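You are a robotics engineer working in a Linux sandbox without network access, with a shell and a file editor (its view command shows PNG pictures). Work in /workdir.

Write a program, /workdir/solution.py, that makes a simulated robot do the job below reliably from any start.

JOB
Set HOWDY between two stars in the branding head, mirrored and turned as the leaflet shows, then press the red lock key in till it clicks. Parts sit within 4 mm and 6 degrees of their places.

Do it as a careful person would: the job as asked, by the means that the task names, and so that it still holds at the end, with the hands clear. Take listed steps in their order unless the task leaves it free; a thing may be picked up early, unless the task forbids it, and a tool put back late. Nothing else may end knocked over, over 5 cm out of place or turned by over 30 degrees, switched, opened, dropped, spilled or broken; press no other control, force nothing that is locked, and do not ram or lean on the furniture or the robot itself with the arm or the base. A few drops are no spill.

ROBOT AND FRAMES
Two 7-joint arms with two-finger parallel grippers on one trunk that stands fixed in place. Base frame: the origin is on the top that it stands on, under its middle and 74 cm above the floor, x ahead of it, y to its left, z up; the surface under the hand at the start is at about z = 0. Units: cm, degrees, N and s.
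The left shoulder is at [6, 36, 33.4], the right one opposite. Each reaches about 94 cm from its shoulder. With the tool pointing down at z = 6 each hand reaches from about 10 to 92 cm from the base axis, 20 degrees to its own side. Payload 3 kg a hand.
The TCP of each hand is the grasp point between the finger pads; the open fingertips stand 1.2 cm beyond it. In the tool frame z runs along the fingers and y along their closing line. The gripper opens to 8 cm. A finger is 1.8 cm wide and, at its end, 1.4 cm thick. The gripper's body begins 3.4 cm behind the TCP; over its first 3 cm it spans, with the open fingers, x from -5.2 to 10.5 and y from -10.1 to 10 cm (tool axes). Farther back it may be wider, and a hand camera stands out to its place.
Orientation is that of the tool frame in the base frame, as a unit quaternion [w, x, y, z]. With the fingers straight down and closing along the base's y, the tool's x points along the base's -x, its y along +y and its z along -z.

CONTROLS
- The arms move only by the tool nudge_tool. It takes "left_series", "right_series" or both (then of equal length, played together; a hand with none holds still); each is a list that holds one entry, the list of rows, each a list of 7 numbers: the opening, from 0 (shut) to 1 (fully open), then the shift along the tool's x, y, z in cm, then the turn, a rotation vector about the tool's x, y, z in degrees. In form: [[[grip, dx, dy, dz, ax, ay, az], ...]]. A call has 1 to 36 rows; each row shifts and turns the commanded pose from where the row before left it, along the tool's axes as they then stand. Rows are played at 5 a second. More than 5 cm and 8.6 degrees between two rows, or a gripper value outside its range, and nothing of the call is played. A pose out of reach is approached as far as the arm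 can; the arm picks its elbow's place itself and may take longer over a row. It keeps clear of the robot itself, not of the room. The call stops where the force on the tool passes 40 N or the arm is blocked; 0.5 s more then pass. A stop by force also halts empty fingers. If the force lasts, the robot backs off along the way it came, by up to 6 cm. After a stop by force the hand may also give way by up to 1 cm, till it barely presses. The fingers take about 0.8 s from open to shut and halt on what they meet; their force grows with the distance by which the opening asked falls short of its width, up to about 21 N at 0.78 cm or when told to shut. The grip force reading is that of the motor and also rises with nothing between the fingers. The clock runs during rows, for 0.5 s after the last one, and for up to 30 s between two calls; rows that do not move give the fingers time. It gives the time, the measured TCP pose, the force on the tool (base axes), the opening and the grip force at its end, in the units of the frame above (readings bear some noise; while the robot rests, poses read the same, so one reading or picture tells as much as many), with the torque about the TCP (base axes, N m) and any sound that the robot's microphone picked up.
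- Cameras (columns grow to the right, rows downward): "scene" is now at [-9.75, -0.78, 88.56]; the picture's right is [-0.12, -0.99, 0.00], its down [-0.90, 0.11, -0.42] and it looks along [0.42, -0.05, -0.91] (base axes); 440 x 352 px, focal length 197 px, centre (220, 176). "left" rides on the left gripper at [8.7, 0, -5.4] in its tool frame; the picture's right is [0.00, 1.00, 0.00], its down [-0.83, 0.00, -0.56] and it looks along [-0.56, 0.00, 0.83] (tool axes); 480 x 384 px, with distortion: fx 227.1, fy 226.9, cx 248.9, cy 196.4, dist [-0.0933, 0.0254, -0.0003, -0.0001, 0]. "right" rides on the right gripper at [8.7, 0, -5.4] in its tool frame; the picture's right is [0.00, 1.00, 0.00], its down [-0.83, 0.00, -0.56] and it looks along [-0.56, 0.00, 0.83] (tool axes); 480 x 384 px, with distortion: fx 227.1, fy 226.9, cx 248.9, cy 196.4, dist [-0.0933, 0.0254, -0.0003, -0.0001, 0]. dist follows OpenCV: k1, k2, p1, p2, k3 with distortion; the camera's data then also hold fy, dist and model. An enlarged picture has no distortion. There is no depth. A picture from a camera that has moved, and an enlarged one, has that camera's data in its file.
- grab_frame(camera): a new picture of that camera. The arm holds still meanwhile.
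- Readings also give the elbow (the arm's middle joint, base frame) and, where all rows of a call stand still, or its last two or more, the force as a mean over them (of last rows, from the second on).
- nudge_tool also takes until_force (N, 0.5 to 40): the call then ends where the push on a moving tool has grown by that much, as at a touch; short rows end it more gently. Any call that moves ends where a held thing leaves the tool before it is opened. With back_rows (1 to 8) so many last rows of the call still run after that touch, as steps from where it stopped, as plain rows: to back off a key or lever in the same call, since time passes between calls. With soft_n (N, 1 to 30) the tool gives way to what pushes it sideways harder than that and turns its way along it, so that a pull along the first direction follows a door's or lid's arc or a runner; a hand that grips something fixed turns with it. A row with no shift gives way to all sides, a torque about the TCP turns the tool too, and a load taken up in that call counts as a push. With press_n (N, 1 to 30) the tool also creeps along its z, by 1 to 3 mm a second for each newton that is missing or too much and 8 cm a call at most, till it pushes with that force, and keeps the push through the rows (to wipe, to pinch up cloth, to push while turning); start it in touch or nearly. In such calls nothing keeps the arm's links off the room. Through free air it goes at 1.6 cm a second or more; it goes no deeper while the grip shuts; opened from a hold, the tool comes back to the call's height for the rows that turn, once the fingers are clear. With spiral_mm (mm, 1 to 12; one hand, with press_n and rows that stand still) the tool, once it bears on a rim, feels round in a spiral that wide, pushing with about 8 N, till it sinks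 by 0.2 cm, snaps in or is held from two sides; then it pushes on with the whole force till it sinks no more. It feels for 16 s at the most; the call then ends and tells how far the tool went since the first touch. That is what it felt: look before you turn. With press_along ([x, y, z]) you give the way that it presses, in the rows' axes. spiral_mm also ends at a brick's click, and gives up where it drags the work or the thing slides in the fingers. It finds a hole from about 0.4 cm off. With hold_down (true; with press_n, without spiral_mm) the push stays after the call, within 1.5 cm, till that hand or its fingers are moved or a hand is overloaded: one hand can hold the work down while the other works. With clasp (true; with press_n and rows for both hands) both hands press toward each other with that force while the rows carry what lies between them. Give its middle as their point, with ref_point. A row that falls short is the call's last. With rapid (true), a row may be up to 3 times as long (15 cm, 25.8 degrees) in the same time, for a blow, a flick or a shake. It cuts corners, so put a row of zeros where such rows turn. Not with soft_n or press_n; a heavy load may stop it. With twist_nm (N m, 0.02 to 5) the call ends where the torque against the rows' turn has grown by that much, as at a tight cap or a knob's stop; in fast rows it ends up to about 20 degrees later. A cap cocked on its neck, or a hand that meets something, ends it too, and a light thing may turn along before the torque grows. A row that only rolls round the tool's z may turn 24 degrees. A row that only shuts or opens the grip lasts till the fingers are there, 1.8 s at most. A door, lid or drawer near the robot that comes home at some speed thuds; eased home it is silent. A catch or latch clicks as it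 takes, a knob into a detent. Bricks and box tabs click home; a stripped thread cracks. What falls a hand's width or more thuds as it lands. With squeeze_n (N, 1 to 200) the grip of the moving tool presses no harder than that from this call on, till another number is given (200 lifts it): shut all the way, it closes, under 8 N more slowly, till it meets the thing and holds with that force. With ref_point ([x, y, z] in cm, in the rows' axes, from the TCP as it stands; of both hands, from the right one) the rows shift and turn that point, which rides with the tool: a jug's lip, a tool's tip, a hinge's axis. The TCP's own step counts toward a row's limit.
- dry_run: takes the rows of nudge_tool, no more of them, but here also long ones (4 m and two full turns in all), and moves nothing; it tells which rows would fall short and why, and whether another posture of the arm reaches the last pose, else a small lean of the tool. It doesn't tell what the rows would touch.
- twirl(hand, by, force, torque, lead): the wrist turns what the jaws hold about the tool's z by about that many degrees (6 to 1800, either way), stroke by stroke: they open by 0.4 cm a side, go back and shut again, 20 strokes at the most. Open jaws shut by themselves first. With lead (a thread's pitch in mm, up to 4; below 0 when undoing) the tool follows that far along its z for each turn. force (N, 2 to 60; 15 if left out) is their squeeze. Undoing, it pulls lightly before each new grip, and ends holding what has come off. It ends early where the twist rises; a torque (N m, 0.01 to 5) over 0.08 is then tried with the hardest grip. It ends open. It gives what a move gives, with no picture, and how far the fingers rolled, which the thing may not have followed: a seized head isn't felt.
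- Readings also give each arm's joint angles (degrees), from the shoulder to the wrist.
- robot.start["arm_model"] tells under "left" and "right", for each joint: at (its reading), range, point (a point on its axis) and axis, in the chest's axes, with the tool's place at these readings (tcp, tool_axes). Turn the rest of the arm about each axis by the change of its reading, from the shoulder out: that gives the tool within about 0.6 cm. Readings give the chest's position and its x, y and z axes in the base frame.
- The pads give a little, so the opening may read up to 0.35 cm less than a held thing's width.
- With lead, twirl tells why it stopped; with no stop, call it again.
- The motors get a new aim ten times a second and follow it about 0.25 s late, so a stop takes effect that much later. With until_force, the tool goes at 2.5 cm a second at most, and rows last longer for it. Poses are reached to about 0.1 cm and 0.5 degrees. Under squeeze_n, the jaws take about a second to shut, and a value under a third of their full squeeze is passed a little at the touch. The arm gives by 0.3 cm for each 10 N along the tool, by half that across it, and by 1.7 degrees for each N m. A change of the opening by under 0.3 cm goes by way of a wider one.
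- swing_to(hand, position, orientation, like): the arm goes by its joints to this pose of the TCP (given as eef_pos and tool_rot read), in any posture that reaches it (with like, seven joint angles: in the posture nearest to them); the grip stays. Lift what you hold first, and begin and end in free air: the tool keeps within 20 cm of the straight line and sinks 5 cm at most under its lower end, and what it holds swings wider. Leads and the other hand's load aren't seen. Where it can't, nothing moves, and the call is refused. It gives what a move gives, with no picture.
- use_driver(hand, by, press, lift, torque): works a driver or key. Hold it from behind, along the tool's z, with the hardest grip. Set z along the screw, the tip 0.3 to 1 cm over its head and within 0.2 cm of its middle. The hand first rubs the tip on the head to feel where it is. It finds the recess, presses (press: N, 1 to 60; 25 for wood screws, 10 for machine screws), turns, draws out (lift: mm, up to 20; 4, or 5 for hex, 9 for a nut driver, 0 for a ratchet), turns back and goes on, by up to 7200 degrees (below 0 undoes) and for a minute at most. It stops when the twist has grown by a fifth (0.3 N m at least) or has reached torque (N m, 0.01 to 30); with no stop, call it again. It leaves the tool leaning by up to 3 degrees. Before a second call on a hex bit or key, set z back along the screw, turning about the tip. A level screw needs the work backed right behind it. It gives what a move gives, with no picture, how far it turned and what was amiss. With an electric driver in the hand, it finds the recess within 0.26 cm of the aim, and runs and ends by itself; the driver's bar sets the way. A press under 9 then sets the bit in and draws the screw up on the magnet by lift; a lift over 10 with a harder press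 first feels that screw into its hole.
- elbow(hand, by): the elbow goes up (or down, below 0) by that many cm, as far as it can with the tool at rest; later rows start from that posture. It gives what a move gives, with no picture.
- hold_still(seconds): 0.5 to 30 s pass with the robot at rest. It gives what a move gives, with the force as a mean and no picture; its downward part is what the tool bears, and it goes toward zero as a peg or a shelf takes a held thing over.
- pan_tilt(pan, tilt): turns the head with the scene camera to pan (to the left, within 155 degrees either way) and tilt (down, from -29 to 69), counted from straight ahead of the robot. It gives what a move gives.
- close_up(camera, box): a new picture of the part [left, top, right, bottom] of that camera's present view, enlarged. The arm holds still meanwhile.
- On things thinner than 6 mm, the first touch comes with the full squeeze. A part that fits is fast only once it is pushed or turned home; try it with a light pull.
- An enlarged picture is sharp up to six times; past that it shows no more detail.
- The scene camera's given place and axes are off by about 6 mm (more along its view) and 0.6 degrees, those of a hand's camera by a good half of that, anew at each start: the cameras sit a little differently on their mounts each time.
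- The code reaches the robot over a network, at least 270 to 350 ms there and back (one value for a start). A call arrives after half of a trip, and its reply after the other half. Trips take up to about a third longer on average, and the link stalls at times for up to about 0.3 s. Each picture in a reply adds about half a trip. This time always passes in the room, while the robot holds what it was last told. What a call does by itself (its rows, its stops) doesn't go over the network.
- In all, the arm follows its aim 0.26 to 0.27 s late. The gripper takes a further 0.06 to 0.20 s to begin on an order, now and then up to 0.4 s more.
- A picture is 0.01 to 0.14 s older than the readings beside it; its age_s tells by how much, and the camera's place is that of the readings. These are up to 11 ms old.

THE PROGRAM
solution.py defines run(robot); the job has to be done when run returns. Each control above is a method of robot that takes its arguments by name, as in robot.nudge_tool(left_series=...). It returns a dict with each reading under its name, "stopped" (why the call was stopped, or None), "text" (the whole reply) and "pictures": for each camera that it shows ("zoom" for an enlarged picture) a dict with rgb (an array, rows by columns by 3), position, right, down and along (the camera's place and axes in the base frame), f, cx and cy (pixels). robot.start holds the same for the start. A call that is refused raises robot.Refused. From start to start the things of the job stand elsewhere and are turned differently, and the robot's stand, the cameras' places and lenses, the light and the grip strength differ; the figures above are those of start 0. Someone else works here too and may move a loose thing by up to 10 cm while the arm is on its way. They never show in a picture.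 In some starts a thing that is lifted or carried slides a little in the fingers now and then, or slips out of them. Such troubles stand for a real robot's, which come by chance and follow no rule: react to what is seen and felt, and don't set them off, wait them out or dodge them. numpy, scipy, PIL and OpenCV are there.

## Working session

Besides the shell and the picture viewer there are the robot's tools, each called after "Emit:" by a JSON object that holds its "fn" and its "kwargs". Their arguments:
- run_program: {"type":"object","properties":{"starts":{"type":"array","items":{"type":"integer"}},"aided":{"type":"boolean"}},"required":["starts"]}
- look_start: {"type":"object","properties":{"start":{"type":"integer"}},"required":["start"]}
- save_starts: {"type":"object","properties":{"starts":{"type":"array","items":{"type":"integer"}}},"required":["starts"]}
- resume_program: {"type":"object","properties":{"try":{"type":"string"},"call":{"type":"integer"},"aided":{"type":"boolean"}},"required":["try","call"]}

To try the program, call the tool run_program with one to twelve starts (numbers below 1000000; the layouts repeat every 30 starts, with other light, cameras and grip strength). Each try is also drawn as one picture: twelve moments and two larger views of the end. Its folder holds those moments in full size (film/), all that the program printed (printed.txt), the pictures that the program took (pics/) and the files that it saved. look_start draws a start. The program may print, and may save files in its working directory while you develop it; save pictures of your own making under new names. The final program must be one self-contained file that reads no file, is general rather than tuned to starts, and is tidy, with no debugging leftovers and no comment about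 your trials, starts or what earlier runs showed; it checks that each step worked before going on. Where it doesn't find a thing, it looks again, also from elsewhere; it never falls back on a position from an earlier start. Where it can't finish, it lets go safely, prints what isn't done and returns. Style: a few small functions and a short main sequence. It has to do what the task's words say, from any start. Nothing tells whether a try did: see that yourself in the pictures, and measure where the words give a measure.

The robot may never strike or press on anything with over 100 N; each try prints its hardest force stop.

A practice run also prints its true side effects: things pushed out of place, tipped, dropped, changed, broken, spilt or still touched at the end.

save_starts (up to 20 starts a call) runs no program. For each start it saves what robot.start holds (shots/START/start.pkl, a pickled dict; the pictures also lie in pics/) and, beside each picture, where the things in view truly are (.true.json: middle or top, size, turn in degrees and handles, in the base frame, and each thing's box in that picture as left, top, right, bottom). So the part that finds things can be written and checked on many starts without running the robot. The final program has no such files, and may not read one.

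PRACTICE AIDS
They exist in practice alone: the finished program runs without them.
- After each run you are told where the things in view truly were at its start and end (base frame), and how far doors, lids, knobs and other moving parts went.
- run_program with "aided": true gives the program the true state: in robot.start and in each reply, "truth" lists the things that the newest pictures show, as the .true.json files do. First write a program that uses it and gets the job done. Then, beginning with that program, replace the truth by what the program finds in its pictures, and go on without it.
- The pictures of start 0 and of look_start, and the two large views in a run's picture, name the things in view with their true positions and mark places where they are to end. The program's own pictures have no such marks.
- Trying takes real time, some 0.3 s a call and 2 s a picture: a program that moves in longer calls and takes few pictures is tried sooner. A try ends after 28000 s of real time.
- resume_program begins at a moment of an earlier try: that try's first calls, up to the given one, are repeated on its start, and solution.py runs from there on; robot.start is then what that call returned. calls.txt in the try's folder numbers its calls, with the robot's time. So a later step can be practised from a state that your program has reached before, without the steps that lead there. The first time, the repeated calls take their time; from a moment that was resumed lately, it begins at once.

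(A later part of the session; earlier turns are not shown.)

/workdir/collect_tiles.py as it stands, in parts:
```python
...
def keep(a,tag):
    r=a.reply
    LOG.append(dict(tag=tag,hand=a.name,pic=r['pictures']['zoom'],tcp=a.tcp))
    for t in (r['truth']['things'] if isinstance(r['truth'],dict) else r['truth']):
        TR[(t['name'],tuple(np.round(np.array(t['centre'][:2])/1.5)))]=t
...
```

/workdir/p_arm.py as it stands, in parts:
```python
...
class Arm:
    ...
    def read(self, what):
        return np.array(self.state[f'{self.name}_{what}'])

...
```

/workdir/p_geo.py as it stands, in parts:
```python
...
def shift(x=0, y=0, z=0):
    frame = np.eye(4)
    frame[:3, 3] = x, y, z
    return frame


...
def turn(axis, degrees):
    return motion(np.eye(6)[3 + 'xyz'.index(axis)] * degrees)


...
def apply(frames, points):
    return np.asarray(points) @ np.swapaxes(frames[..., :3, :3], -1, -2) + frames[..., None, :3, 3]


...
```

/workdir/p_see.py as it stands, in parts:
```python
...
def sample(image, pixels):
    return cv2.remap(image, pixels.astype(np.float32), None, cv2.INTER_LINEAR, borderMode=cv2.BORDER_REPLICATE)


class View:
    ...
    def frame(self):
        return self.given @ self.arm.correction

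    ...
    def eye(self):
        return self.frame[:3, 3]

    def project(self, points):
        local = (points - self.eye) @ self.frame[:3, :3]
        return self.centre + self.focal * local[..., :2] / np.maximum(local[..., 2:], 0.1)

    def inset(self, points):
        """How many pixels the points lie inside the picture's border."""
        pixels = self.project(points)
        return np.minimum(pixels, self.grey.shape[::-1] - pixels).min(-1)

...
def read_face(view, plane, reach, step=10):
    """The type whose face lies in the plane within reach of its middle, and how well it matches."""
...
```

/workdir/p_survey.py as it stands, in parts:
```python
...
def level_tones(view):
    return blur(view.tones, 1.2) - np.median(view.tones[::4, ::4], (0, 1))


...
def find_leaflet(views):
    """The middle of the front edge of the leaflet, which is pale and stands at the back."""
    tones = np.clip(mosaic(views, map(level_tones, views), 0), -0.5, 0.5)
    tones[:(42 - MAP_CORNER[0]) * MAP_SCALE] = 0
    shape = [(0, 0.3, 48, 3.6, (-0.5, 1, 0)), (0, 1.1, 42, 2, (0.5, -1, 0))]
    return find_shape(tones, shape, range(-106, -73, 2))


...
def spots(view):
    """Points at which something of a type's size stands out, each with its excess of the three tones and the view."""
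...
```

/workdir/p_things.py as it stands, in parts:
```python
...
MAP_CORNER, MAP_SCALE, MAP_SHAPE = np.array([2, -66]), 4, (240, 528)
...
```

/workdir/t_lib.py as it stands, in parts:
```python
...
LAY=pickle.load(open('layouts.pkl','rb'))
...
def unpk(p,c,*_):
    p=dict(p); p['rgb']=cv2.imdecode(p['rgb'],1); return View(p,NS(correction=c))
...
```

```bash
cd /workdir && cat > t_map.py <<'E'
exec(open('t_lib.py').read())
def overviews(run):
    K=pickle.load(open(run+'/keep.pkl','rb'))
    return [[unpk(p,np.eye(4)) for p,n in k[1]] for k in K if k[0]=='tiles']
def draw(V,S=10):
    cells=np.dstack([*np.indices((60*S,132*S))/S+MAP_CORNER[:,None,None],np.full((60*S,132*S),1.0)])
    ins=np.array([v.inset(cells) for v in V]); lay=np.array([sample(v.picture['rgb'],v.project(cells)) for v in V])
    im=(lay[(ins.argmax(0),*np.indices(ins.shape[1:]))]*(ins.max(0)>0)[...,None]).astype('u1')[::-1,::-1].copy()
    for v in V:
        for p,e,_ in spots(v):
            if e@(0,-1,1)>0.06 or e[1]>0.4:
                u=(int(132*S-(p[1]-MAP_CORNER[1])*S),int(60*S-(p[0]-MAP_CORNER[0])*S)); cv2.circle(im,u,18,(0,255,0) if e[1]<.4 else (0,255,255),1)
    return im
if __name__=='__main__':
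    I=[draw(overviews('runs/'+a.split(':')[0])[int(a.split(':')[1])]) for a in sys.argv[1:]]; cv2.imwrite('pics/a.png',np.vstack(I)[...,::-1])
E
OMP_NUM_THREADS=1 python3 t_map.py 022_start156:2 022_start172:3; grep -E 'PLAN|SETBACK|HEARD|parts|inspect|grip [0-9]|move|in_hand|is_seated|head_in' runs/022_start176/log.txt | cut -c1-170 | sed 's/  */ /g' | head -70
```

```text
 137 inspect [ 23.74 -12.01 1.4 ] 2.2 ['key'] -> key
 153 inspect [49.1 35.5 1.4] 2.2 ['D'] -> D
 153 parts [('star', 40.6, -6.8, 1), ('Y', 43.2, -16.6, 1), ('star', 22.0, 4.4, 1), ('O', 27.7, -9.4, 1), ('A', 44.4, 38.2, 1), ('L', 37.3, 32.8, 1), ('W', 22.6, 14.7, 1
 166 inspect [40.63 -6.8 1.58] 1 ['star'] -> star
 166 PLAN star right cost 1.5 last True [31.83 15.83 2.75] lean -0 grip [0. 0. 1.33] [ 40. 8. 0. 147. -0. 25. -12.]
 196 grip 1.95
 201 head_in s 0.86 [-0.02 -0. 0. ] [0. 0. 0.2] #18
 201 in_hand s 0.95 [ 0.04 0.01 -0.3 ] [ 0. 2.7 -0. ] #19
 210 in_hand s 0.97 [ 0.03 -0.01 -0.28] [ 0. 3. -0.] #20
 219 move right {'until_force': 8} step 0.2 left [-0.21 0.02 -0.89] F [ 0.5 -0.1 0.2] stopped in row 13 (right hand): the forc 
 221 in_hand s 0.96 [ 0.05 -0.01 -0.27] [ 0. 2.8 -0. ] #21
 228 in_hand s 0.96 [ 0.05 -0.02 -0.27] [ 0. 3. -0.] #22
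 237 move right {'until_force': 8} step 0.2 left [ 0.08 0.08 -0.08] F [-0.8 1.1 -1. ] None 
 241 move right {'until_force': 3.5} step 0.06 left [0.01 0.64 0.01] F [-0.5 0.6 -0.3] stopped in row 14 (right hand): the forc 
 242 move right {'until_force': 3.5} step 0.06 left [0. 0.45 0.08] F [-3.3 -1. -0.8] stopped in row 4 (right hand): the force 
 245 move right {'until_force': 3.5} step 0.06 left [-0.02 0.11 0.03] F [-0.6 -0.3 -0.4] stopped in row 9 (right hand): the force 
 249 is_seated s 1.16 [0.01 0.01 0.14] [ 0. 0. -0.1] #23
 249 is_seated s 1.15 [0.45 0.01 0.03] [ 0. 0. -0.1] #24
 249 is_seated s 1.17 [-0.41 0. 0.28] [ 0. 0. -0.] #25
 259 inspect [ 43.18 -16.59 1.58] 1 ['Y'] -> Y
 259 PLAN Y right cost 1.8 last True [31.77 14.03 2.75] lean -0 grip [ 0.4 -0. 1.33] [ 28. 4. -0. 153. 0. 23. 47.]
 290 grip 1.94
 295 head_in s 0.82 [-0.07 0. 0. ] [0. 0. 0.2] #31
 295 in_hand s 0.97 [-0.07 -0. -0.08] [-0. -1.5 -0. ] #32
 305 in_hand s 0.69 [-0.06 -0.01 -0.09] [-0. -3.3 0. ] #33
 305 in_hand s 0.84 [-0.53 -0.08 -1.13] [ -0. -34.5 -0. ] #34
 314 move right {'until_force': 8} step 0.2 left [ 0.06 -0.14 0.15] F [-2.6 0.4 -0.4] None 
 319 move right {'until_force': 3.5} step 0.06 left [ 0. 0.11 -0.09] F [-0.5 0.1 -1.4] None 
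 324 is_seated s 0.70 [-0.04 -0.03 -0.1 ] [0. 0. 0.1] #35
 324 is_seated s 0.71 [ 0.24 -0.03 -0.27] [0. 0. 0.] #36
 324 is_seated s 0.69 [-0.26 -0. 0.1 ] [0. 0. 1.8] #37
 351 inspect [49.98 35.86 0.8 ] 1 ['D'] -> D
 351 PLAN D left cost 0.9 last False [ 39. -36.5 0.8] lean -0 grip [-0.98 -0. 0. ] [ 0. 8. 0. 149. -0. 23. -186.]
 386 grip 1.96
 408 move left {'until_force': 2.5} step 0.2 left [ 0. 0.11 -0.82] F [ 0. -0.2 0.5] stopped in row 13 (left hand): the force 
 441 inspect [ 39. -36.5 0.8] 1 ['D'] -> D
 441 PLAN D right cost 1.6 last False [ 39. -36.5 1.25] lean -32 grip [-1.27 -0. 0.65] [ -0. 8. -1. 145. -1. 59. -181.]
 460 grip 1.96
 477 move right {'until_force': 2.5} step 0.2 left [ 0.13 -0.02 -0.51] F [ 0.3 -0.6 0.8] stopped in row 15 (right hand): the forc 
 499 inspect [ 39. -36.5 1.15] 1 ['D'] -> D
 499 PLAN D right cost 2.7 last True [31.73 12.51 2.75] lean 12 grip [0.14 0. 1.49] [ -1. -5. -0. 161. -0. 36. -0.]
 521 grip 1.93
 528 head_in s 0.83 [-0.13 0. 0. ] [0. 0. 0.3] #56
 528 in_hand s 0.90 [ 0.05 -0.01 -0.09] [-0. 0.8 0. ] #57
 535 in_hand s 0.79 [ 0.06 0.02 -0.06] [ 0. -0.5 -0. ] #58
 543 move right {'until_force': 8} step 0.2 left [-0.1 -0.18 -1.22] F [0.3 0.1 0.1] stopped in row 12 (right hand): the forc 
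 545 in_hand s 0.80 [ 0.07 0. -0.06] [-0. 0. -0.] #59
 547 in_hand s 0.85 [ 0.05 -0.03 -0.06] [-0. 0.1 0. ] #60
 552 move right {'until_force': 8} step 0.2 left [-0.03 -0.06 -1.23] F [ 0.2 -0.6 1.5] stopped in row 11 (right hand): the forc 
 554 in_hand s 0.64 [ 0.04 0.01 -0.19] [ 0. -1.9 0. ] #61
 554 in_hand s 0.77 [ 0.37 -0. -0.04] [ 0. -10.3 0. ] #62
 561 in_hand s 0.89 [ 0.05 -0.01 -0.05] [-0. 2. -0.] #63
 566 move right {'until_force': 8} step 0.2 left [-0.04 -0.13 -1.29] F [-0.4 0.7 1.2] stopped in row 11 (right hand): the forc 
 568 in_hand s 0.67 [ 0.04 0.01 -0.15] [-0. 2.7 -0. ] #64
 568 in_hand s 0.73 [ 0.38 0.01 -0.04] [ 0. -11.1 0. ] #65
 571 in_hand s 0.94 [ 0.09 -0.01 -0.05] [-0. 1.1 -0. ] #66
 577 move right {'until_force': 8} step 0.2 left [-0.02 -0.06 -1.26] F [ 0.9 -0.3 1.5] stopped in row 10 (right hand): the forc 
 578 in_hand s 0.66 [ 0.07 0.01 -0.12] [-0. 2.5 -0. ] #67
 578 in_hand s 0.78 [ 0.4 -0. 0.02] [ 0. -9.6 0. ] #68
 581 in_hand s 0.92 [ 0.06 -0.02 -0.07] [-0. 1.1 -0. ] #69
 591 move right {'until_force': 8} step 0.2 left [-0.06 -0.07 -1.23] F [-0.6 -0.1 0.3] stopped in row 10 (right hand): the forc 
 592 SETBACK the D does not go into the channel
 607 move right {'until_force': 2.5} step 0.2 left [ 0.14 0.04 -0.52] F [-0.4 0.3 0.4] stopped in row 15 (right hand): the forc 
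 664 head_in s 0.80 [-0.03 -0.08 0. ] [0. 0. 0.6] #70
 664 is_seated s 0.68 [ 0.06 -0.02 0.12] [ 0. 0. -0.5] #71
 664 is_seated s 0.67 [0.5 0. 0.03] [ 0. 0. -0.8] #72
 664 is_seated s 0.68 [-0.39 -0.05 0.2 ] [ 0. 0. -0.5] #73
 664 is_seated s 0.48 [-0.09 -0.15 -0. ] [ 0. 0. -2.2] #74
 664 is_seated s 0.47 [ 0.33 -0.1 -0.1 ] [ 0. 0. -2.1] #75
 664 is_seated s 0.47 [-0.53 -0.14 0.11] [ 0. 0. -1.2] #76
```

View /workdir/pics/a.png

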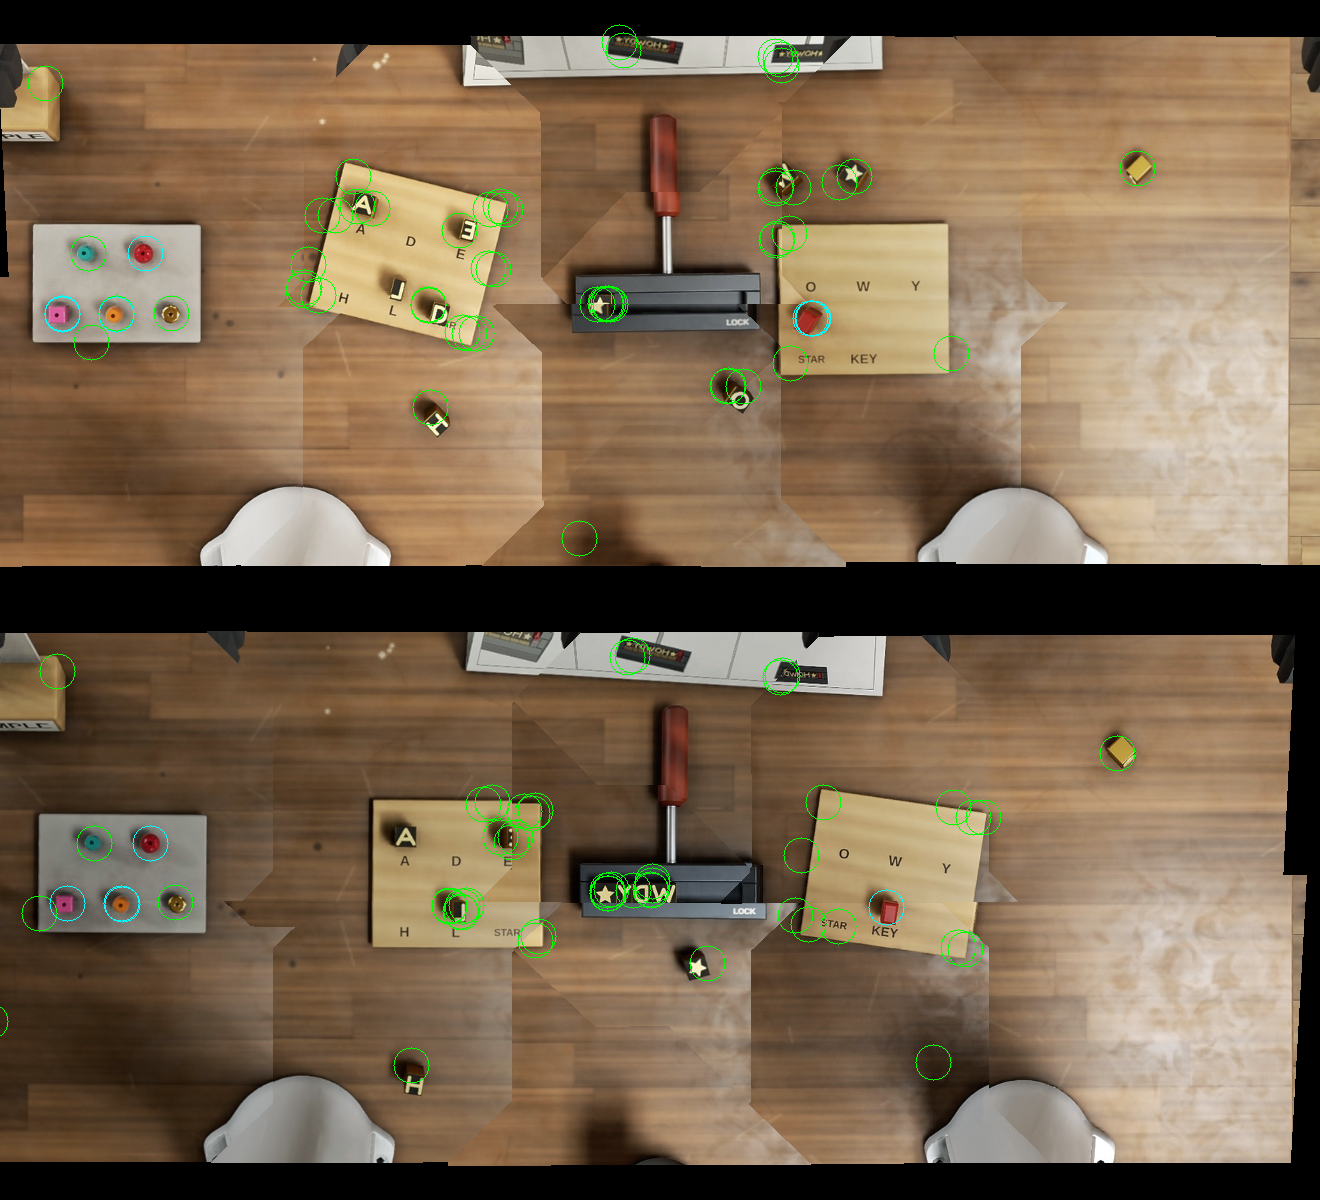

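```bash
cd /workdir && cat > t_sheet.py <<'E'
import cv2,sys,numpy as np
run=sys.argv[1]; I=[]
for a in sys.argv[2:]:
    for n in range(int(a.split('-')[0]),int(a.split('-')[-1])+1):
        S=cv2.imread(f'runs/{run}/sheet{n//36}.jpg'); r,c=divmod(n%36,6); I.append(S[r*208:r*208+208,c*260:c*260+260])
I+=[I[0]*0]*(-len(I)%6); cv2.imwrite('pics/a.png',np.vstack([np.hstack(I[i:i+6]) for i in range(0,len(I),6)]))
E
python3 t_sheet.py 022_start176 29-37 56-64 
```

```text
(no output)
```

View /workdir/pics/a.png

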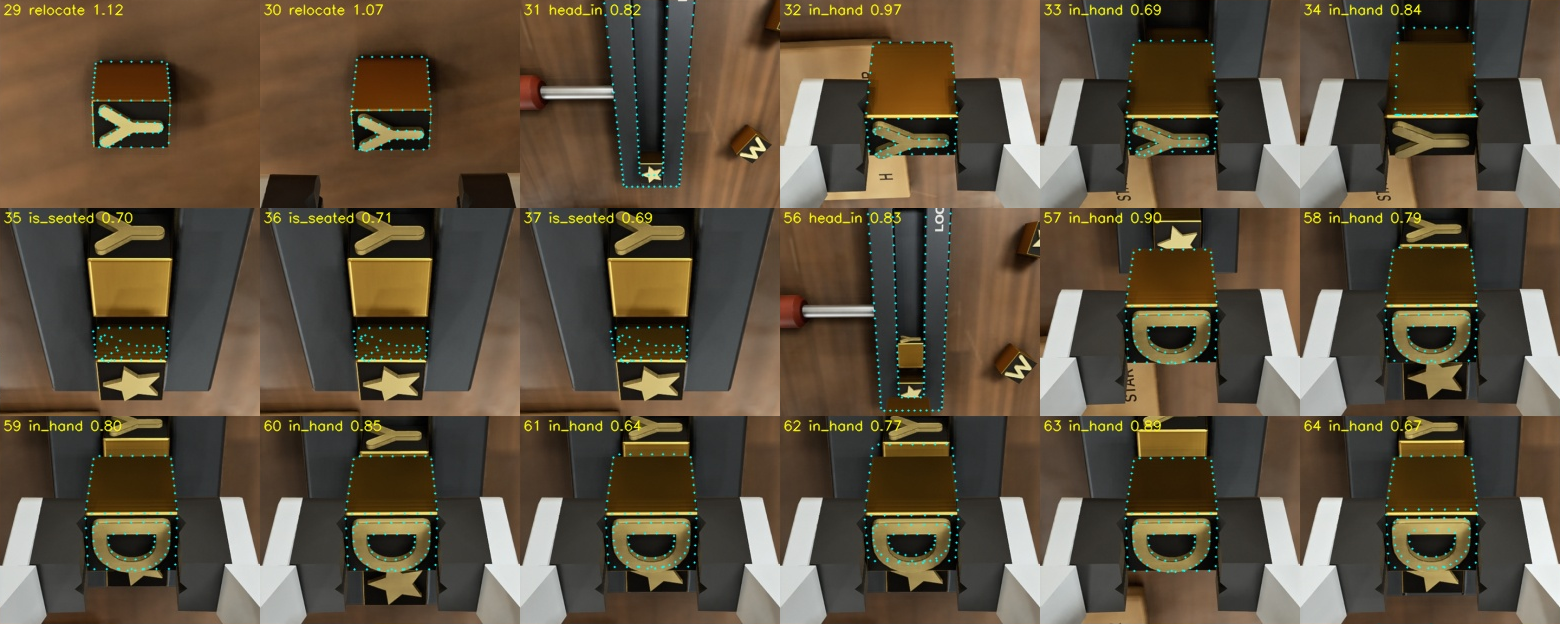

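```bash
cd /workdir && show(){ echo "== $1 $2"; grep -B$3 -m$4 "SETBACK.*$2" runs/022_start$1/log.txt | tail -$(($3+1)) | cut -c1-150 | sed -e 's/  */ /g' -e "s/{'until_force': \([0-9.]*\)}/uf\1/" -e 's/stopped in row/row/'; }; show 162 'stopped short' 5 1; show 178 'stopped short' 6 1; show 166 'no free' 5 1; show 164 'does not sit' 11 1; show 172 'does not sit' 11 1; show 177 'does not sit' 11 1; show 178 'does not sit' 11 1; show 153 'not found' 9 1; show 173 'not where' 4 1; show 166 'not where' 4 1; show 178 'not where' 4 1
```

```text
== 162 stopped short
 471 inspect [27.94 -3.22 0.73] 1 ['Y'] -> Y
 471 PLAN Y left cost 1.7 last False [46. 49. 0.73] lean -0 grip [0.91 0. 0. ] [ 61. 9. -0. 147. -0. 24. 78.]
 492 relocate s 1.14 [ 0. -0.08 -0.14] [0.1 0. 0. ] #64
 496 relocate s 1.15 [ 0. -0.05 -0. ] [-0.3 -0. -0. ] #65
 500 move left uf5 step 0.4 left [-0.03 0.1 -0.39] F [ 0.4 -0.1 0.8] row 5 (left hand): the force 
 500 SETBACK the left arm stopped short
== 178 stopped short
 924 <genexpr> s 0.71 [-0.02 -0.05 -0.06] [-0. 3. -0.] #129
 924 <genexpr> s 0.71 [ 0.02 0.05 -0.06] [ 0. -3. -0.] #130
 924 best_fit 5 6 star s 0.85 [ 15.98 -29.53 1.07] [-1. 0. 0.] 157 #131
 924 inspect [ 15.96 -29.51 1.07] 1 ['star'] -> star
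 924 PLAN star left cost 9.8 last False [ 33. -42.75 1.08] lean -25 grip [-1.07 -0.8 -0.95] [ 35. 49. 46. 102. -12. 42. -84.]
 964 relocate s 0.96 [-0. -0.03 -0.06] [-1.4 0. 0. ] #132
 970 SETBACK the left arm stopped short
== 166 no free
 647 <genexpr> s 0.77 [-0.05 0.08 0.07] [-0. -0. -4.1] #84
 647 <genexpr> s 0.77 [ 0.03 -0.01 0.07] [ 0. -0. -4.2] #85
 647 best_fit 2 2 star s 0.80 [15.24 43.92 1.15] [-0. 0. 1.] -174 #86
 647 inspect [15.3 43.96 1.58] 1 ['star'] -> star
 647 PLAN star left cost 6.9 last False [18. -9.25 1.15] lean 50 grip [-1.34 0. 1.13] [-130. 77. 83. 164. -61. 115. 43.]
 678 SETBACK the left arm found no free way
== 164 does not sit
 923 grip 1.94
 931 head_in s 0.78 [-0.06 -0.05 0. ] [0. 0. 0.] #125
 931 in_hand s 0.96 [-0.05 -0.1 0.1 ] [ 0. -0.1 0. ] #126
 939 in_hand s 0.84 [-0.07 -0.09 0.05] [ 0. -2.5 -0. ] #127
 950 move right uf8 step 0.2 left [ 0.07 -0.12 0.11] F [-0.9 0.1 -0.5] None 
 951 move right uf3.5 step 0.06 left [0.01 1.15 0.01] F [-0.7 0.1 0. ] row 3 (right hand): the force 
 953 move right uf3.5 step 0.06 left [0.04 1.12 0. ] F [ 0. 1. -0.3] row 3 (right hand): the force 
 954 move right uf3.5 step 0.06 left [0.04 1.1 0. ] F [-1.1 0.8 -0.3] row 3 (right hand): the force 
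 958 is_seated s 0.82 [ 0.61 -0.03 -0.13] [0. 0. 4.2] #128
 958 is_seated s 0.72 [-0.44 -0.03 0.38] [0. 0. 0.8] #129
 958 is_seated s 1.11 [ 0.3 -0.01 0.02] [ 0. 0. -0.] #130
 958 SETBACK the D does not sit in its slot
== 172 does not sit
 340 swing off by 17 [ 36. 1. 19. 155. 76. 15. -109.] [ 53. 1. 2. 155. 76. 15. -109.]
 340 head_in s 0.69 [0.11 0.02 0. ] [0. 0. 0.2] #45
 340 in_hand s 1.17 [ 0.13 0. -0.03] [ 0. 8.4 -0. ] #46
 349 in_hand s 0.99 [ 0.07 0.02 -0.05] [ 0. 7.9 -0. ] #47
 357 move left uf8 step 0.2 left [-0. -0.07 -0.1 ] F [-0.1 0.8 -1.1] None 
 360 move left uf3.5 step 0.06 left [0.04 0.78 0.01] F [0.6 0.1 0.3] row 13 (left hand): the force 
 362 move left uf3.5 step 0.06 left [0.05 0.77 0.01] F [-0.6 -0.8 -0.1] row 5 (left hand): the force 
 364 move left uf3.5 step 0.06 left [0.04 0.77 0. ] F [-0.4 -1.8 0.3] row 4 (left hand): the force 
 368 is_seated s 0.88 [0.11 0.01 0.1 ] [ 0. 0. -1.5] #48
 368 is_seated s 0.55 [0.38 0.01 0.1 ] [ 0. 0. -1.5] #49
 368 is_seated s 0.94 [-0.08 0. -0.13] [ 0. 0. -1.7] #50
 368 SETBACK the Y does not sit in its slot
== 177 does not sit
 857 grip 1.91
 862 head_in s 0.80 [-0.37 -0.07 0. ] [0. 0. 0.2] #127
 862 in_hand s 0.94 [-0.03 0.02 0.03] [0. 1.4 0. ] #128
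 870 in_hand s 0.96 [-0.05 0. 0.1 ] [0. 1.7 0. ] #129
 882 move left uf8 step 0.2 left [-0.07 -0.04 -0.14] F [ 0.3 0. -0.9] None 
 884 move left uf3.5 step 0.06 left [0.09 0.99 0.02] F [ 0.5 -0.3 -0.6] row 9 (left hand): the force 
 886 move left uf3.5 step 0.06 left [0.09 0.99 0.03] F [ 0.5 -0.9 -0.9] row 4 (left hand): the force 
 888 move left uf3.5 step 0.06 left [0.09 0.99 0.03] F [-0.2 -0.9 -0.6] row 5 (left hand): the force 
 892 is_seated s 1.23 [-0.42 -0.02 0.21] [0. 0. 0.2] #130
 892 is_seated s 1.22 [ 0.02 -0.02 0.08] [0. 0. 0.1] #131
 892 is_seated s 0.48 [ 0.56 0.01 -0.16] [0. 0. 1.1] #132
 892 SETBACK the H does not sit in its slot
== 178 does not sit
 1482 grip 1.96
 1487 head_in s 0.80 [-0.01 0.01 0. ] [ 0. 0. -0.] #224
 1487 in_hand s 1.00 [0.03 0.04 0.14] [-0. 0.7 -0. ] #225
 1496 in_hand s 0.96 [0.03 0.02 0.12] [-0. 1. -0.] #226
 1503 move right uf8 step 0.2 left [0.06 0.05 0.05] F [-1. 0. 0.1] None 
 1504 move right uf3.5 step 0.06 left [-0.02 1.09 0.02] F [-0.8 -0.2 0.5] row 4 (right hand): the force 
 1506 move right uf3.5 step 0.06 left [-0.02 1.06 0.02] F [-1.3 1.5 0.4] row 2 (right hand): the force 
 1508 move right uf3.5 step 0.06 left [-0.02 1.05 0.02] F [-1.1 -0.7 -0.1] row 4 (right hand): the force 
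 1512 is_seated s 0.53 [-0.04 -0. 0.03] [0. 0. 0.8] #227
 1512 is_seated s 0.53 [ 0.33 -0. -0.15] [0. 0. 0.8] #228
 1512 is_seated s 1.17 [ 0.39 -0.02 0.1 ] [0. 0. 0.2] #229
 1512 SETBACK the star does not sit in its slot
== 153 not found
 704 illegible 7 #79
 704 <genexpr> s 0.03 [0.25 0.02 0.16] [-1.8 0. 0. ] #80
 704 <genexpr> s 0.04 [-0.24 -0.05 0.14] [-0.3 0. -0. ] #81
 704 <genexpr> s 0.04 [-0.03 -0.09 0.12] [ 0. -0.9 0. ] #82
 704 <genexpr> s 0.04 [0.03 0.09 0.12] [0. 1. 0.] #83
 704 <genexpr> s 0.02 [ 0.09 -0.02 -0.03] [ 0. -0. -0.] #84
 704 <genexpr> s 0.02 [-0.09 0.02 -0.04] [ 0. -0.1 0. ] #85
 704 best_fit 7 6 O s 0.04 [25.54 10.56 1. ] [ 0. -1. 0.] -89 #86
 704 inspect [24.43 11.49 1.58] 1 ['O'] -> None
 704 SETBACK the O was not found
== 173 not where
 563 inspect [ 18. -17. 1.15] 1 ['D'] -> D
 563 PLAN D left cost 3.2 last True [36.25 -7.48 2.75] lean -0 grip [0.4 0. 1.33] [ 42. 24. 34. 128. -23. 34. -42.]
 580 relocate s 1.09 [-0.05 0.01 0. ] [0. 0. 0.2] #63
 586 relocate s 0.01 [-0.04 0.12 -0. ] [0. 0. 0.] #64
 586 SETBACK the D is not where it was
== 166 not where
 935 inspect [20.77 17.92 1.08] 1 ['star'] -> star
 935 PLAN star left cost 2.9 last False [18. -5.25 1.29] lean 44 grip [1.08 0. 1.25] [ 51. 4. 0. 154. 0. 67. 0.]
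 952 relocate s 1.12 [0. 0.14 0.03] [0. 0. 0.] #156
 960 relocate s 0.01 [ 0. -0.28 0.14] [0. 0. 0.] #157
 960 SETBACK the star is not where it was
== 178 not where
 1214 inspect [ 45. -32.75 1.07] 1 ['star'] -> star
 1214 PLAN star right cost 3.0 last False [ 40. -41.75 1.29] lean -32 grip [-1.1 0. 0.65] [ 6. 1. 0. 157. 103. 19. -137.]
 1231 relocate s 0.99 [ 0. -0.06 0.12] [-1. 0. 0.] #177
 1236 relocate s 0.02 [ 0. -0.09 0.05] [-0.1 0. 0. ] #178
 1236 SETBACK the star is not where it was
```

```bash
cd /workdir && python3 t_sheet.py 022_start164 122-130 && cp pics/a.png pics/b.png && python3 t_sheet.py 022_start178 224-229 && python3 -c "
import cv2,numpy as np
cv2.imwrite('pics/a.png',np.vstack([cv2.imread('pics/b.png'),cv2.imread('pics/a.png')]))"; head -3 runs/022_start164/calls.txt; awk '$0 ~ / 9[3-5][0-9]\.[0-9]/' runs/022_start164/calls.txt | cut -c1-160 | head -20;  awk '$0 ~ / 1(49|50)[0-9]\.[0-9]/' runs/022_start178/calls.txt | cut -c1-160 | head -20
```

```text
1 2.5 s nudge_tool
2 5.2 s nudge_tool
3 7.4 s swing_to
403 931.0 s swing_to
404 931.3 s close_up
405 932.0 s close_up
406 936.2 s nudge_tool
407 937.7 s nudge_tool
408 939.1 s nudge_tool
409 939.5 s close_up
410 941.4 s nudge_tool
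411 942.8 s nudge_tool
412 944.3 s nudge_tool
413 945.7 s nudge_tool
414 949.8 s nudge_tool
415 951.2 s nudge_tool
416 952.7 s nudge_tool
417 954.1 s nudge_tool
418 955.5 s nudge_tool
419 958.0 s nudge_tool
420 958.3 s close_up
661 1492.0 s nudge_tool
662 1493.5 s nudge_tool
663 1495.0 s nudge_tool
664 1496.5 s nudge_tool
665 1496.8 s close_up
666 1498.7 s nudge_tool
667 1502.8 s nudge_tool
668 1504.5 s nudge_tool
669 1505.9 s nudge_tool
670 1507.6 s nudge_tool
671 1509.2 s nudge_tool
```

View /workdir/pics/a.png

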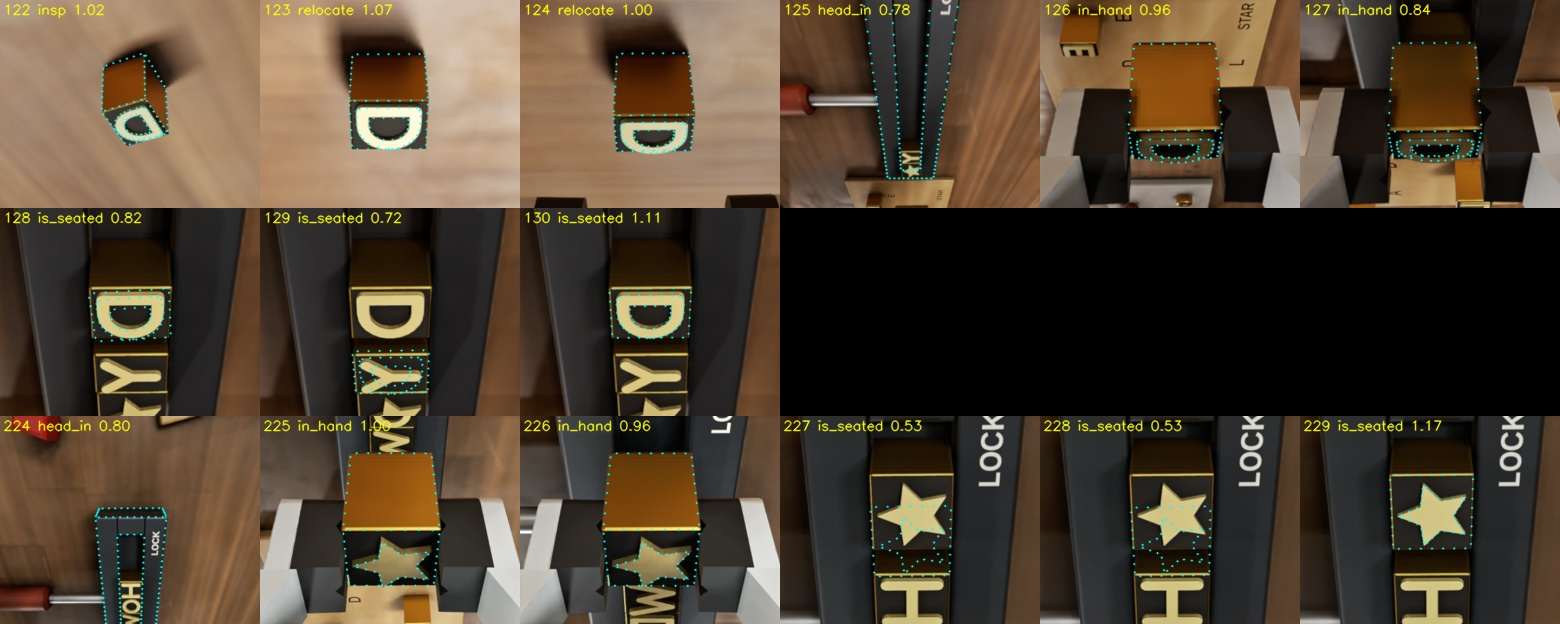

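```bash
cd /workdir && cat > solution.py <<'E'
import numpy as np
from scipy.spatial.transform import Rotation as R
np.set_printoptions(precision=2,suppress=True)
def run(robot):
    s=robot.start
    def show(tag,s): print(tag,np.array(s['right_eef_pos']),'F',np.array(s['right_wrist_force']),'T',np.array(s['right_wrist_torque']),s['right_gripper_width'],str(s['stopped'])[:90])
    rot=R.from_quat(np.roll(s['right_tool_rot'],-1)); print(rot.as_matrix().round(3)); show('0',s)
    def go(d,**k):
        v=rot.inv().apply(d); return robot.nudge_tool(right_series=[[[0,*v,0,0,0]]+[[0]*7]*4],**k)
    s=go([0,0,0]); show('still',s)
    for i in range(18):
        s=go([0,0.06,0]); show(i,s)
        if abs(s['right_wrist_force'][1])>13: break
E
```

```text
(no output)
```

Emit:
{"fn": "resume_program", "kwargs": {"try": "022_start164", "call": 414}}

```text
start 164: the program ran to its end; ended at 970 s after 19 calls; force stops 0; side effects: bh d is still touched; picture: runs/023_start164/film.png
truly, at the start (base frame, cm): branding head middle [40.1, 0.5, 1.4], turned -90.0 degrees; letter w type middle [41.8, -11.8, 1.2], turned -121.0 degrees; letter o type middle [49.8, -20.0, 1.2], turned 173.0 degrees; star type middle [47.2, 26.1, 1.2], turned 108.0 degrees; lock key middle [29.6, -12.3, 0.7], turned -38.0 degrees; howdy hat brand leaflet middle [63.8, 0.2, 13.3], turned -88.0 degrees; letter e type middle [37.6, 15.3, 2.0], turned -90.0 degrees; letter a type middle [37.6, 25.7, 2.0], turned -90.0 degrees; type board middle [34.0, -24.5, 0.4], turned -90.0 degrees; type board middle [34.0, 20.5, 0.4], turned -90.0 degrees
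truly, at the end (base frame, cm): branding head middle [40.1, 0.5, 1.4], turned -90.0 degrees; letter y type middle [32.5, 5.1, 2.8], turned -90.0 degrees; letter d type middle [32.5, 3.6, 2.8], turned -90.0 degrees; letter w type middle [41.8, -11.8, 1.2], turned -121.0 degrees; star type middle [32.5, 6.9, 2.8], turned -90.0 degrees; lock key middle [29.6, -12.3, 0.7], turned -38.0 degrees; letter e type middle [37.6, 15.3, 2.0], turned -90.0 degrees; letter l type middle [30.4, 20.5, 2.0], turned -90.0 degrees; type board middle [34.0, 20.5, 0.4], turned -90.0 degrees; letter a type middle [37.6, 25.7, 2.0], turned -90.0 degrees; type board middle [34.0, -24.5, 0.4], turned -90.0 degrees; howdy hat brand leaflet middle [63.8, 0.2, 13.3], turned -88.0 degrees; bead board middle [34.0, 94.0, 0.8], turned -90.0 degrees
[[ 0.   -1.   -0.  ]
 [-0.97 -0.    0.25]
 [-0.25  0.   -0.97]]
0 [32.51  2.22  4.22] F [-2.2  0.7  0.4] T [0.   0.1  0.04] 1.95 None
still [32.51  2.21  4.22] F [-1.8  0.9  0.3] T [-0.02  0.07  0.02] 1.95 None
0 [32.5   2.21  4.22] F [-0.2  0.4  0.2] T [-0.02  0.    0.03] 1.95 None
1 [32.51  2.31  4.23] F [-2.  -0.7  1.3] T [-0.04  0.09  0.07] 1.95 None
2 [32.53  2.36  4.22] F [-3.  -1.1  0.9] T [-0.05  0.07  0.05] 1.95 None
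3 [32.53  2.37  4.22] F [-3.  -1.4  1.5] T [-0.04  0.06  0.04] 1.95 None
4 [32.5   2.47  4.23] F [-0.4  0.3 -0.4] T [0.   0.03 0.05] 1.95 None
5 [32.51  2.52  4.22] F [-2.5 -1.   1. ] T [-0.05  0.07  0.02] 1.95 None
6 [32.51  2.55  4.21] F [-2.4 -1.4  1.2] T [-0.01  0.06  0.05] 1.95 None
7 [32.53  2.64  4.22] F [-3.7 -1.9  1.5] T [-0.06  0.09  0.04] 1.95 None
8 [32.49  2.77  4.2 ] F [-3.2 -0.1  1.1] T [0.   0.04 0.05] 1.95 None
9 [32.5   2.77  4.2 ] F [-2.8 -1.   0.9] T [-0.03  0.03  0.03] 1.95 None
10 [32.5   2.85  4.31] F [-0.9 -0.7 -1.2] T [ 0.03  0.01 -0.03] 1.95 None
11 [32.51  2.87  4.28] F [-3.1 -2.6 -0.2] T [-0.07  0.05  0.03] 1.95 None
12 [32.51  2.87  4.27] F [-3.1 -2.6  2.1] T [-0.06  0.01  0.03] 1.95 None
13 [32.5   2.89  4.28] F [-0.8 -4.6 -0.5] T [-0.11 -0.01  0.01] 1.95 None
14 [32.5   2.89  4.28] F [-0.8 -4.6 -0.4] T [-0.14  0.03  0.  ] 1.95 None
15 [32.51  2.9   4.27] F [-0.1 -6.3 -1. ] T [-0.15  0.05  0.02] 1.95 None
16 [32.51  2.9   4.27] F [-1.3 -6.6 -0.9] T [-0.17  0.06  0.01] 1.95 None
17 [32.52  2.91  4.27] F [-1.6 -6.7 -1.1] T [-0.15  0.02  0.03] 1.95 None
```

```bash
cd /workdir && cat > t_x.py <<'E'
exec(open('t_lib.py').read())
np.set_printoptions(precision=2,suppress=True,linewidth=170)
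for d in sorted(glob.glob('runs/022*')):
    K=pickle.load(open(d+'/keep.pkl','rb')); n=int(d.split('start')[1]); T=[t for t in LAY[n%30] if 'leaflet' in t['name']][0]
    F=shift(*T['centre'][:2])@turn('z',T['yaw'])@shift(0,-9.65)
    V=[unpk(p,np.eye(4)) for p,_ in [k for k in K if k[0]=='tiles'][0][1]]; G=find_leaflet(V); e=apply(inv(F)@G,[(-20,0,0),(0,0,0),(20,0,0)])
    out=[]
    S=[k for k in K if k[0] in('is_seated','<listcomp>')]
    for k in S[::3][:40]:
        V=[unpk(*v) for v in k[1]]; frame,s=k[6]; key=k[2][:,0,2].max()>1.3
        top=frame@shift(z=1.7 if key else 1.12)
        if key: out.append('%dkey%.2f/%s'%(len(V),s,'|'.join('%.2f'%sample(level_tones(v),v.project(top[None,None,:3,3]))[0,0,1] for v in V)))
        else:
            r=[read_face(v,top,0.2,360) for v in V]; out.append('%d:%.2f/%s'%(len(V),s,'|'.join('%s%.2f'%(p.kind[0],m) for p,m in r)))
    print(n,'leaflet',e[1,0].round(1),e[:,1],' '.join(out[:22]))
E
OMP_NUM_THREADS=1 python3 t_x.py
```

```text
153 leaflet -0.1 [ 0.08 -0.27 -0.62] 1:1.20/s0.97 1:1.16/Y0.97 1:1.05/D0.94 1:1.07/W0.96 2:0.69/s0.97|s0.97 2:0.74/Y0.97|Y0.96 2:0.80/D0.96|D0.94 2:0.79/W0.97|W0.94 2:0.27/s0.44|s0.43 1:1.15/O0.96 1:1.17/H0.96 1:1.20/s0.97 1key1.07/0.56 2:0.78/s0.97|s0.97 2:0.80/Y0.97|Y0.97 2:0.82/D0.96|D0.96 2:0.78/W0.97|W0.97 2:0.81/O0.97|O0.96 2:0.80/H0.96|H0.96 2:0.75/s0.96|s0.97 2key0.73/0.70|0.65
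156 leaflet -0.3 [-0.5  -0.15  0.2 ] 1:1.12/s0.97 2:0.70/s0.96|s0.96 2:0.33/H0.47|H0.40 2:0.70/s0.97|s0.96 2:0.33/H0.49|H0.40 2:0.70/s0.97|s0.96 2:0.33/H0.49|H0.39 2:0.70/s0.96|s0.96 2:0.33/H0.47|H0.37 2:0.70/s0.96|s0.96 2:0.32/H0.49|H0.44 2:0.70/s0.96|s0.96 2:0.34/H0.50|H0.39 2:0.69/s0.95|s0.96 2:0.33/H0.49|H0.41 2:0.69/s0.96|s0.96 2:0.33/H0.49|H0.39 2:0.70/s0.96|s0.96 2:0.34/H0.51|H0.39 2:0.70/s0.97|s0.96 2:0.32/H0.48|H0.45 2:0.70/s0.96|s0.96
159 leaflet 0.3 [0.28 0.28 0.28] 1:1.16/s0.97 1:1.15/Y0.96 1:1.10/D0.94 1:1.14/W0.96 1:1.21/O0.95 1:1.14/H0.95 1:1.18/s0.97 1key1.09/0.55 2:0.80/s0.97|s0.97 2:0.79/Y0.97|Y0.97 2:0.83/D0.96|D0.96 2:0.78/W0.97|W0.97 2:0.81/O0.97|O0.96 2:0.82/H0.97|H0.97 2:0.76/s0.97|s0.97 2key0.75/0.83|0.72
162 leaflet 0.4 [-0.15 -0.15 -0.15] 2:0.22/s0.51|L0.37 1:1.19/s0.96 2:0.72/s0.97|s0.96 2:0.30/H0.39|H0.37 2:0.71/s0.96|s0.96 2:0.30/H0.44|H0.37 1:1.15/Y0.95 2:0.69/s0.97|s0.97 2:0.78/Y0.96|Y0.96 2:0.29/Y0.26|Y0.28 2:0.70/s0.96|s0.97 2:0.78/Y0.95|Y0.97 2:0.28/Y0.27|Y0.27 2:0.69/s0.97|s0.97 2:0.78/Y0.96|Y0.96 2:0.29/Y0.25|Y0.27 2:0.69/s0.97|s0.96 2:0.77/Y0.95|Y0.96 2:0.30/Y0.25|Y0.27 2:0.68/s0.97|s0.97 2:0.77/Y0.97|Y0.96 2:0.29/Y0.26|Y0.28
164 leaflet -0.1 [0.1 0.1 0.1] 1:1.17/s0.97 1:1.12/Y0.96 1:0.82/D0.94 2:0.65/s0.96|s0.95 2:0.76/Y0.92|Y0.95 2:0.84/D0.93|D0.95 1:1.20/D0.97 1:1.18/W0.97 1:1.19/O0.97 1:1.14/H0.96 1:1.17/s0.97 1key1.00/1.01 2:0.79/s0.96|s0.95 2:0.78/Y0.97|Y0.96 2:0.81/D0.96|D0.95 2:0.76/W0.97|W0.96 2:0.79/O0.96|O0.96 2:0.79/H0.96|H0.97 2:0.74/s0.96|s0.96 2key0.72/0.80|0.69
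165 leaflet -0.1 [ 0.65  0.3  -0.05] 1:1.21/s0.97 1:1.16/Y0.97 1:1.06/D0.95 1:1.11/W0.96 1:1.14/O0.95 1:1.15/H0.96 1:1.14/s0.96 1key1.09/0.37 2:0.73/s0.95|s0.96 2:0.74/Y0.94|Y0.96 2:0.76/D0.93|D0.94 2:0.73/W0.96|W0.95 2:0.76/O0.93|O0.94 2:0.75/H0.95|H0.95 2:0.70/s0.94|s0.94 2key0.69/0.65|0.52
166 leaflet -0.2 [0.63 0.63 0.63] 1:1.19/s0.97 1:1.20/Y0.97 1:1.20/D0.96 1:1.20/W0.97 1:1.20/O0.97 1:1.18/H0.96 2:0.69/s0.97|s0.97 2:0.76/Y0.97|Y0.96 2:0.80/D0.96|D0.95 2:0.78/W0.97|W0.96 2:0.84/O0.97|O0.97 2:0.82/H0.97|H0.97 2:0.25/s0.46|s0.47 2:0.69/s0.97|s0.97 2:0.76/Y0.97|Y0.97 2:0.81/D0.96|D0.96 2:0.78/W0.97|W0.96 2:0.83/O0.97|O0.97 2:0.82/H0.97|H0.96 2:0.23/s0.48|s0.46 2:0.69/s0.97|s0.97 2:0.75/Y0.97|Y0.97
172 leaflet 0.6 [0.92 0.57 0.22] 1:1.19/s0.97 1:0.88/Y0.96 2:0.73/s0.97|s0.97 2:0.82/Y0.96|Y0.96 2:0.29/Y0.22|Y0.27 1:1.18/D0.96 1:1.20/W0.97 2:0.70/s0.97|s0.97 2:0.76/Y0.97|Y0.96 2:0.84/D0.96|D0.95 2:0.82/W0.97|W0.96 2:0.25/s0.40|s0.41 2:0.69/s0.97|s0.97 2:0.76/Y0.96|Y0.97 2:0.84/D0.93|D0.96 2:0.83/W0.96|W0.97 2:0.25/H0.42|s0.43 2:0.69/s0.96|s0.97 2:0.76/Y0.97|Y0.95 2:0.84/D0.96|D0.94 2:0.82/W0.97|W0.96 2:0.25/s0.41|s0.43
173 leaflet -0.6 [0.76 0.41 0.06] 1:1.17/s0.97 1:1.16/Y0.97 2:0.77/s0.97|s0.97 2:0.81/Y0.96|Y0.97 2:0.21/H0.27|H0.43 1:1.17/D0.96 1:1.09/W0.96 1:1.17/O0.96 1:1.14/H0.96 1:1.20/s0.97 1key1.04/0.59 2:0.72/s0.97|s0.97 2:0.75/Y0.97|Y0.97 2:0.82/D0.95|D0.95 2:0.79/W0.97|W0.96 2:0.82/O0.96|O0.96 2:0.81/H0.96|H0.96 2:0.76/s0.96|s0.97 2key0.68/0.89|0.84
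176 leaflet 0.6 [0.21 0.56 0.91] 1:1.16/s0.97 1:0.70/H0.35 2:0.68/s0.96|s0.96 2:0.48/H0.55|H0.41 2:0.68/s0.97|s0.96 2:0.47/H0.55|H0.41 2:0.68/s0.96|s0.96 2:0.48/H0.55|H0.39 2:0.68/s0.97|s0.96 2:0.48/H0.53|H0.40 2:0.69/s0.96|s0.96 2:0.47/H0.55|H0.42 2:0.69/s0.97|s0.96 2:0.47/H0.54|H0.39 2:0.68/s0.96|s0.96 2:0.45/H0.53|H0.40 2:0.68/s0.96|s0.96 2:0.47/H0.54|H0.39 2:0.69/s0.97|s0.96 2:0.47/H0.54|H0.39 2:0.68/s0.97|s0.96 2:0.45/H0.54|H0.42
177 leaflet 0.2 [0.41 0.41 0.41] 2:0.32/L0.46|A0.20 2:0.30/L0.41|L0.31 1:1.14/s0.97 1:1.15/Y0.97 2:0.70/s0.97|s0.97 2:0.81/Y0.97|Y0.95 2:0.31/s0.38|s0.40 1:1.14/D0.95 1:0.98/W0.93 1:1.17/O0.95 1:1.23/H0.96 2:0.66/s0.97|s0.97 2:0.75/Y0.97|Y0.97 2:0.81/D0.95|D0.96 2:0.79/W0.97|W0.97 2:0.84/O0.97|O0.97 2:0.83/H0.96|H0.97 2:0.25/s0.43|s0.47 1:1.21/s0.98 1key1.10/0.48 2:0.80/s0.97|s0.96 2:0.81/Y0.97|Y0.96
178 leaflet -0.5 [-0.24  0.11  0.46] 1:1.17/s0.97 1:1.16/Y0.96 1:1.13/D0.95 1:1.15/W0.96 1:1.16/O0.96 1:1.15/H0.96 2:0.64/s0.96|s0.96 2:0.74/Y0.96|Y0.96 2:0.78/D0.95|D0.95 2:0.76/W0.96|W0.96 2:0.81/O0.96|O0.97 2:0.81/H0.96|H0.97 2:0.21/s0.41|s0.46 2:0.65/s0.96|s0.96 2:0.74/Y0.97|Y0.96 2:0.78/D0.96|D0.94 2:0.76/W0.97|W0.95 2:0.81/O0.97|O0.96 2:0.81/H0.96|H0.96 2:0.21/s0.39|s0.46 1:0.53/L0.51 2:0.64/s0.96|s0.96
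```

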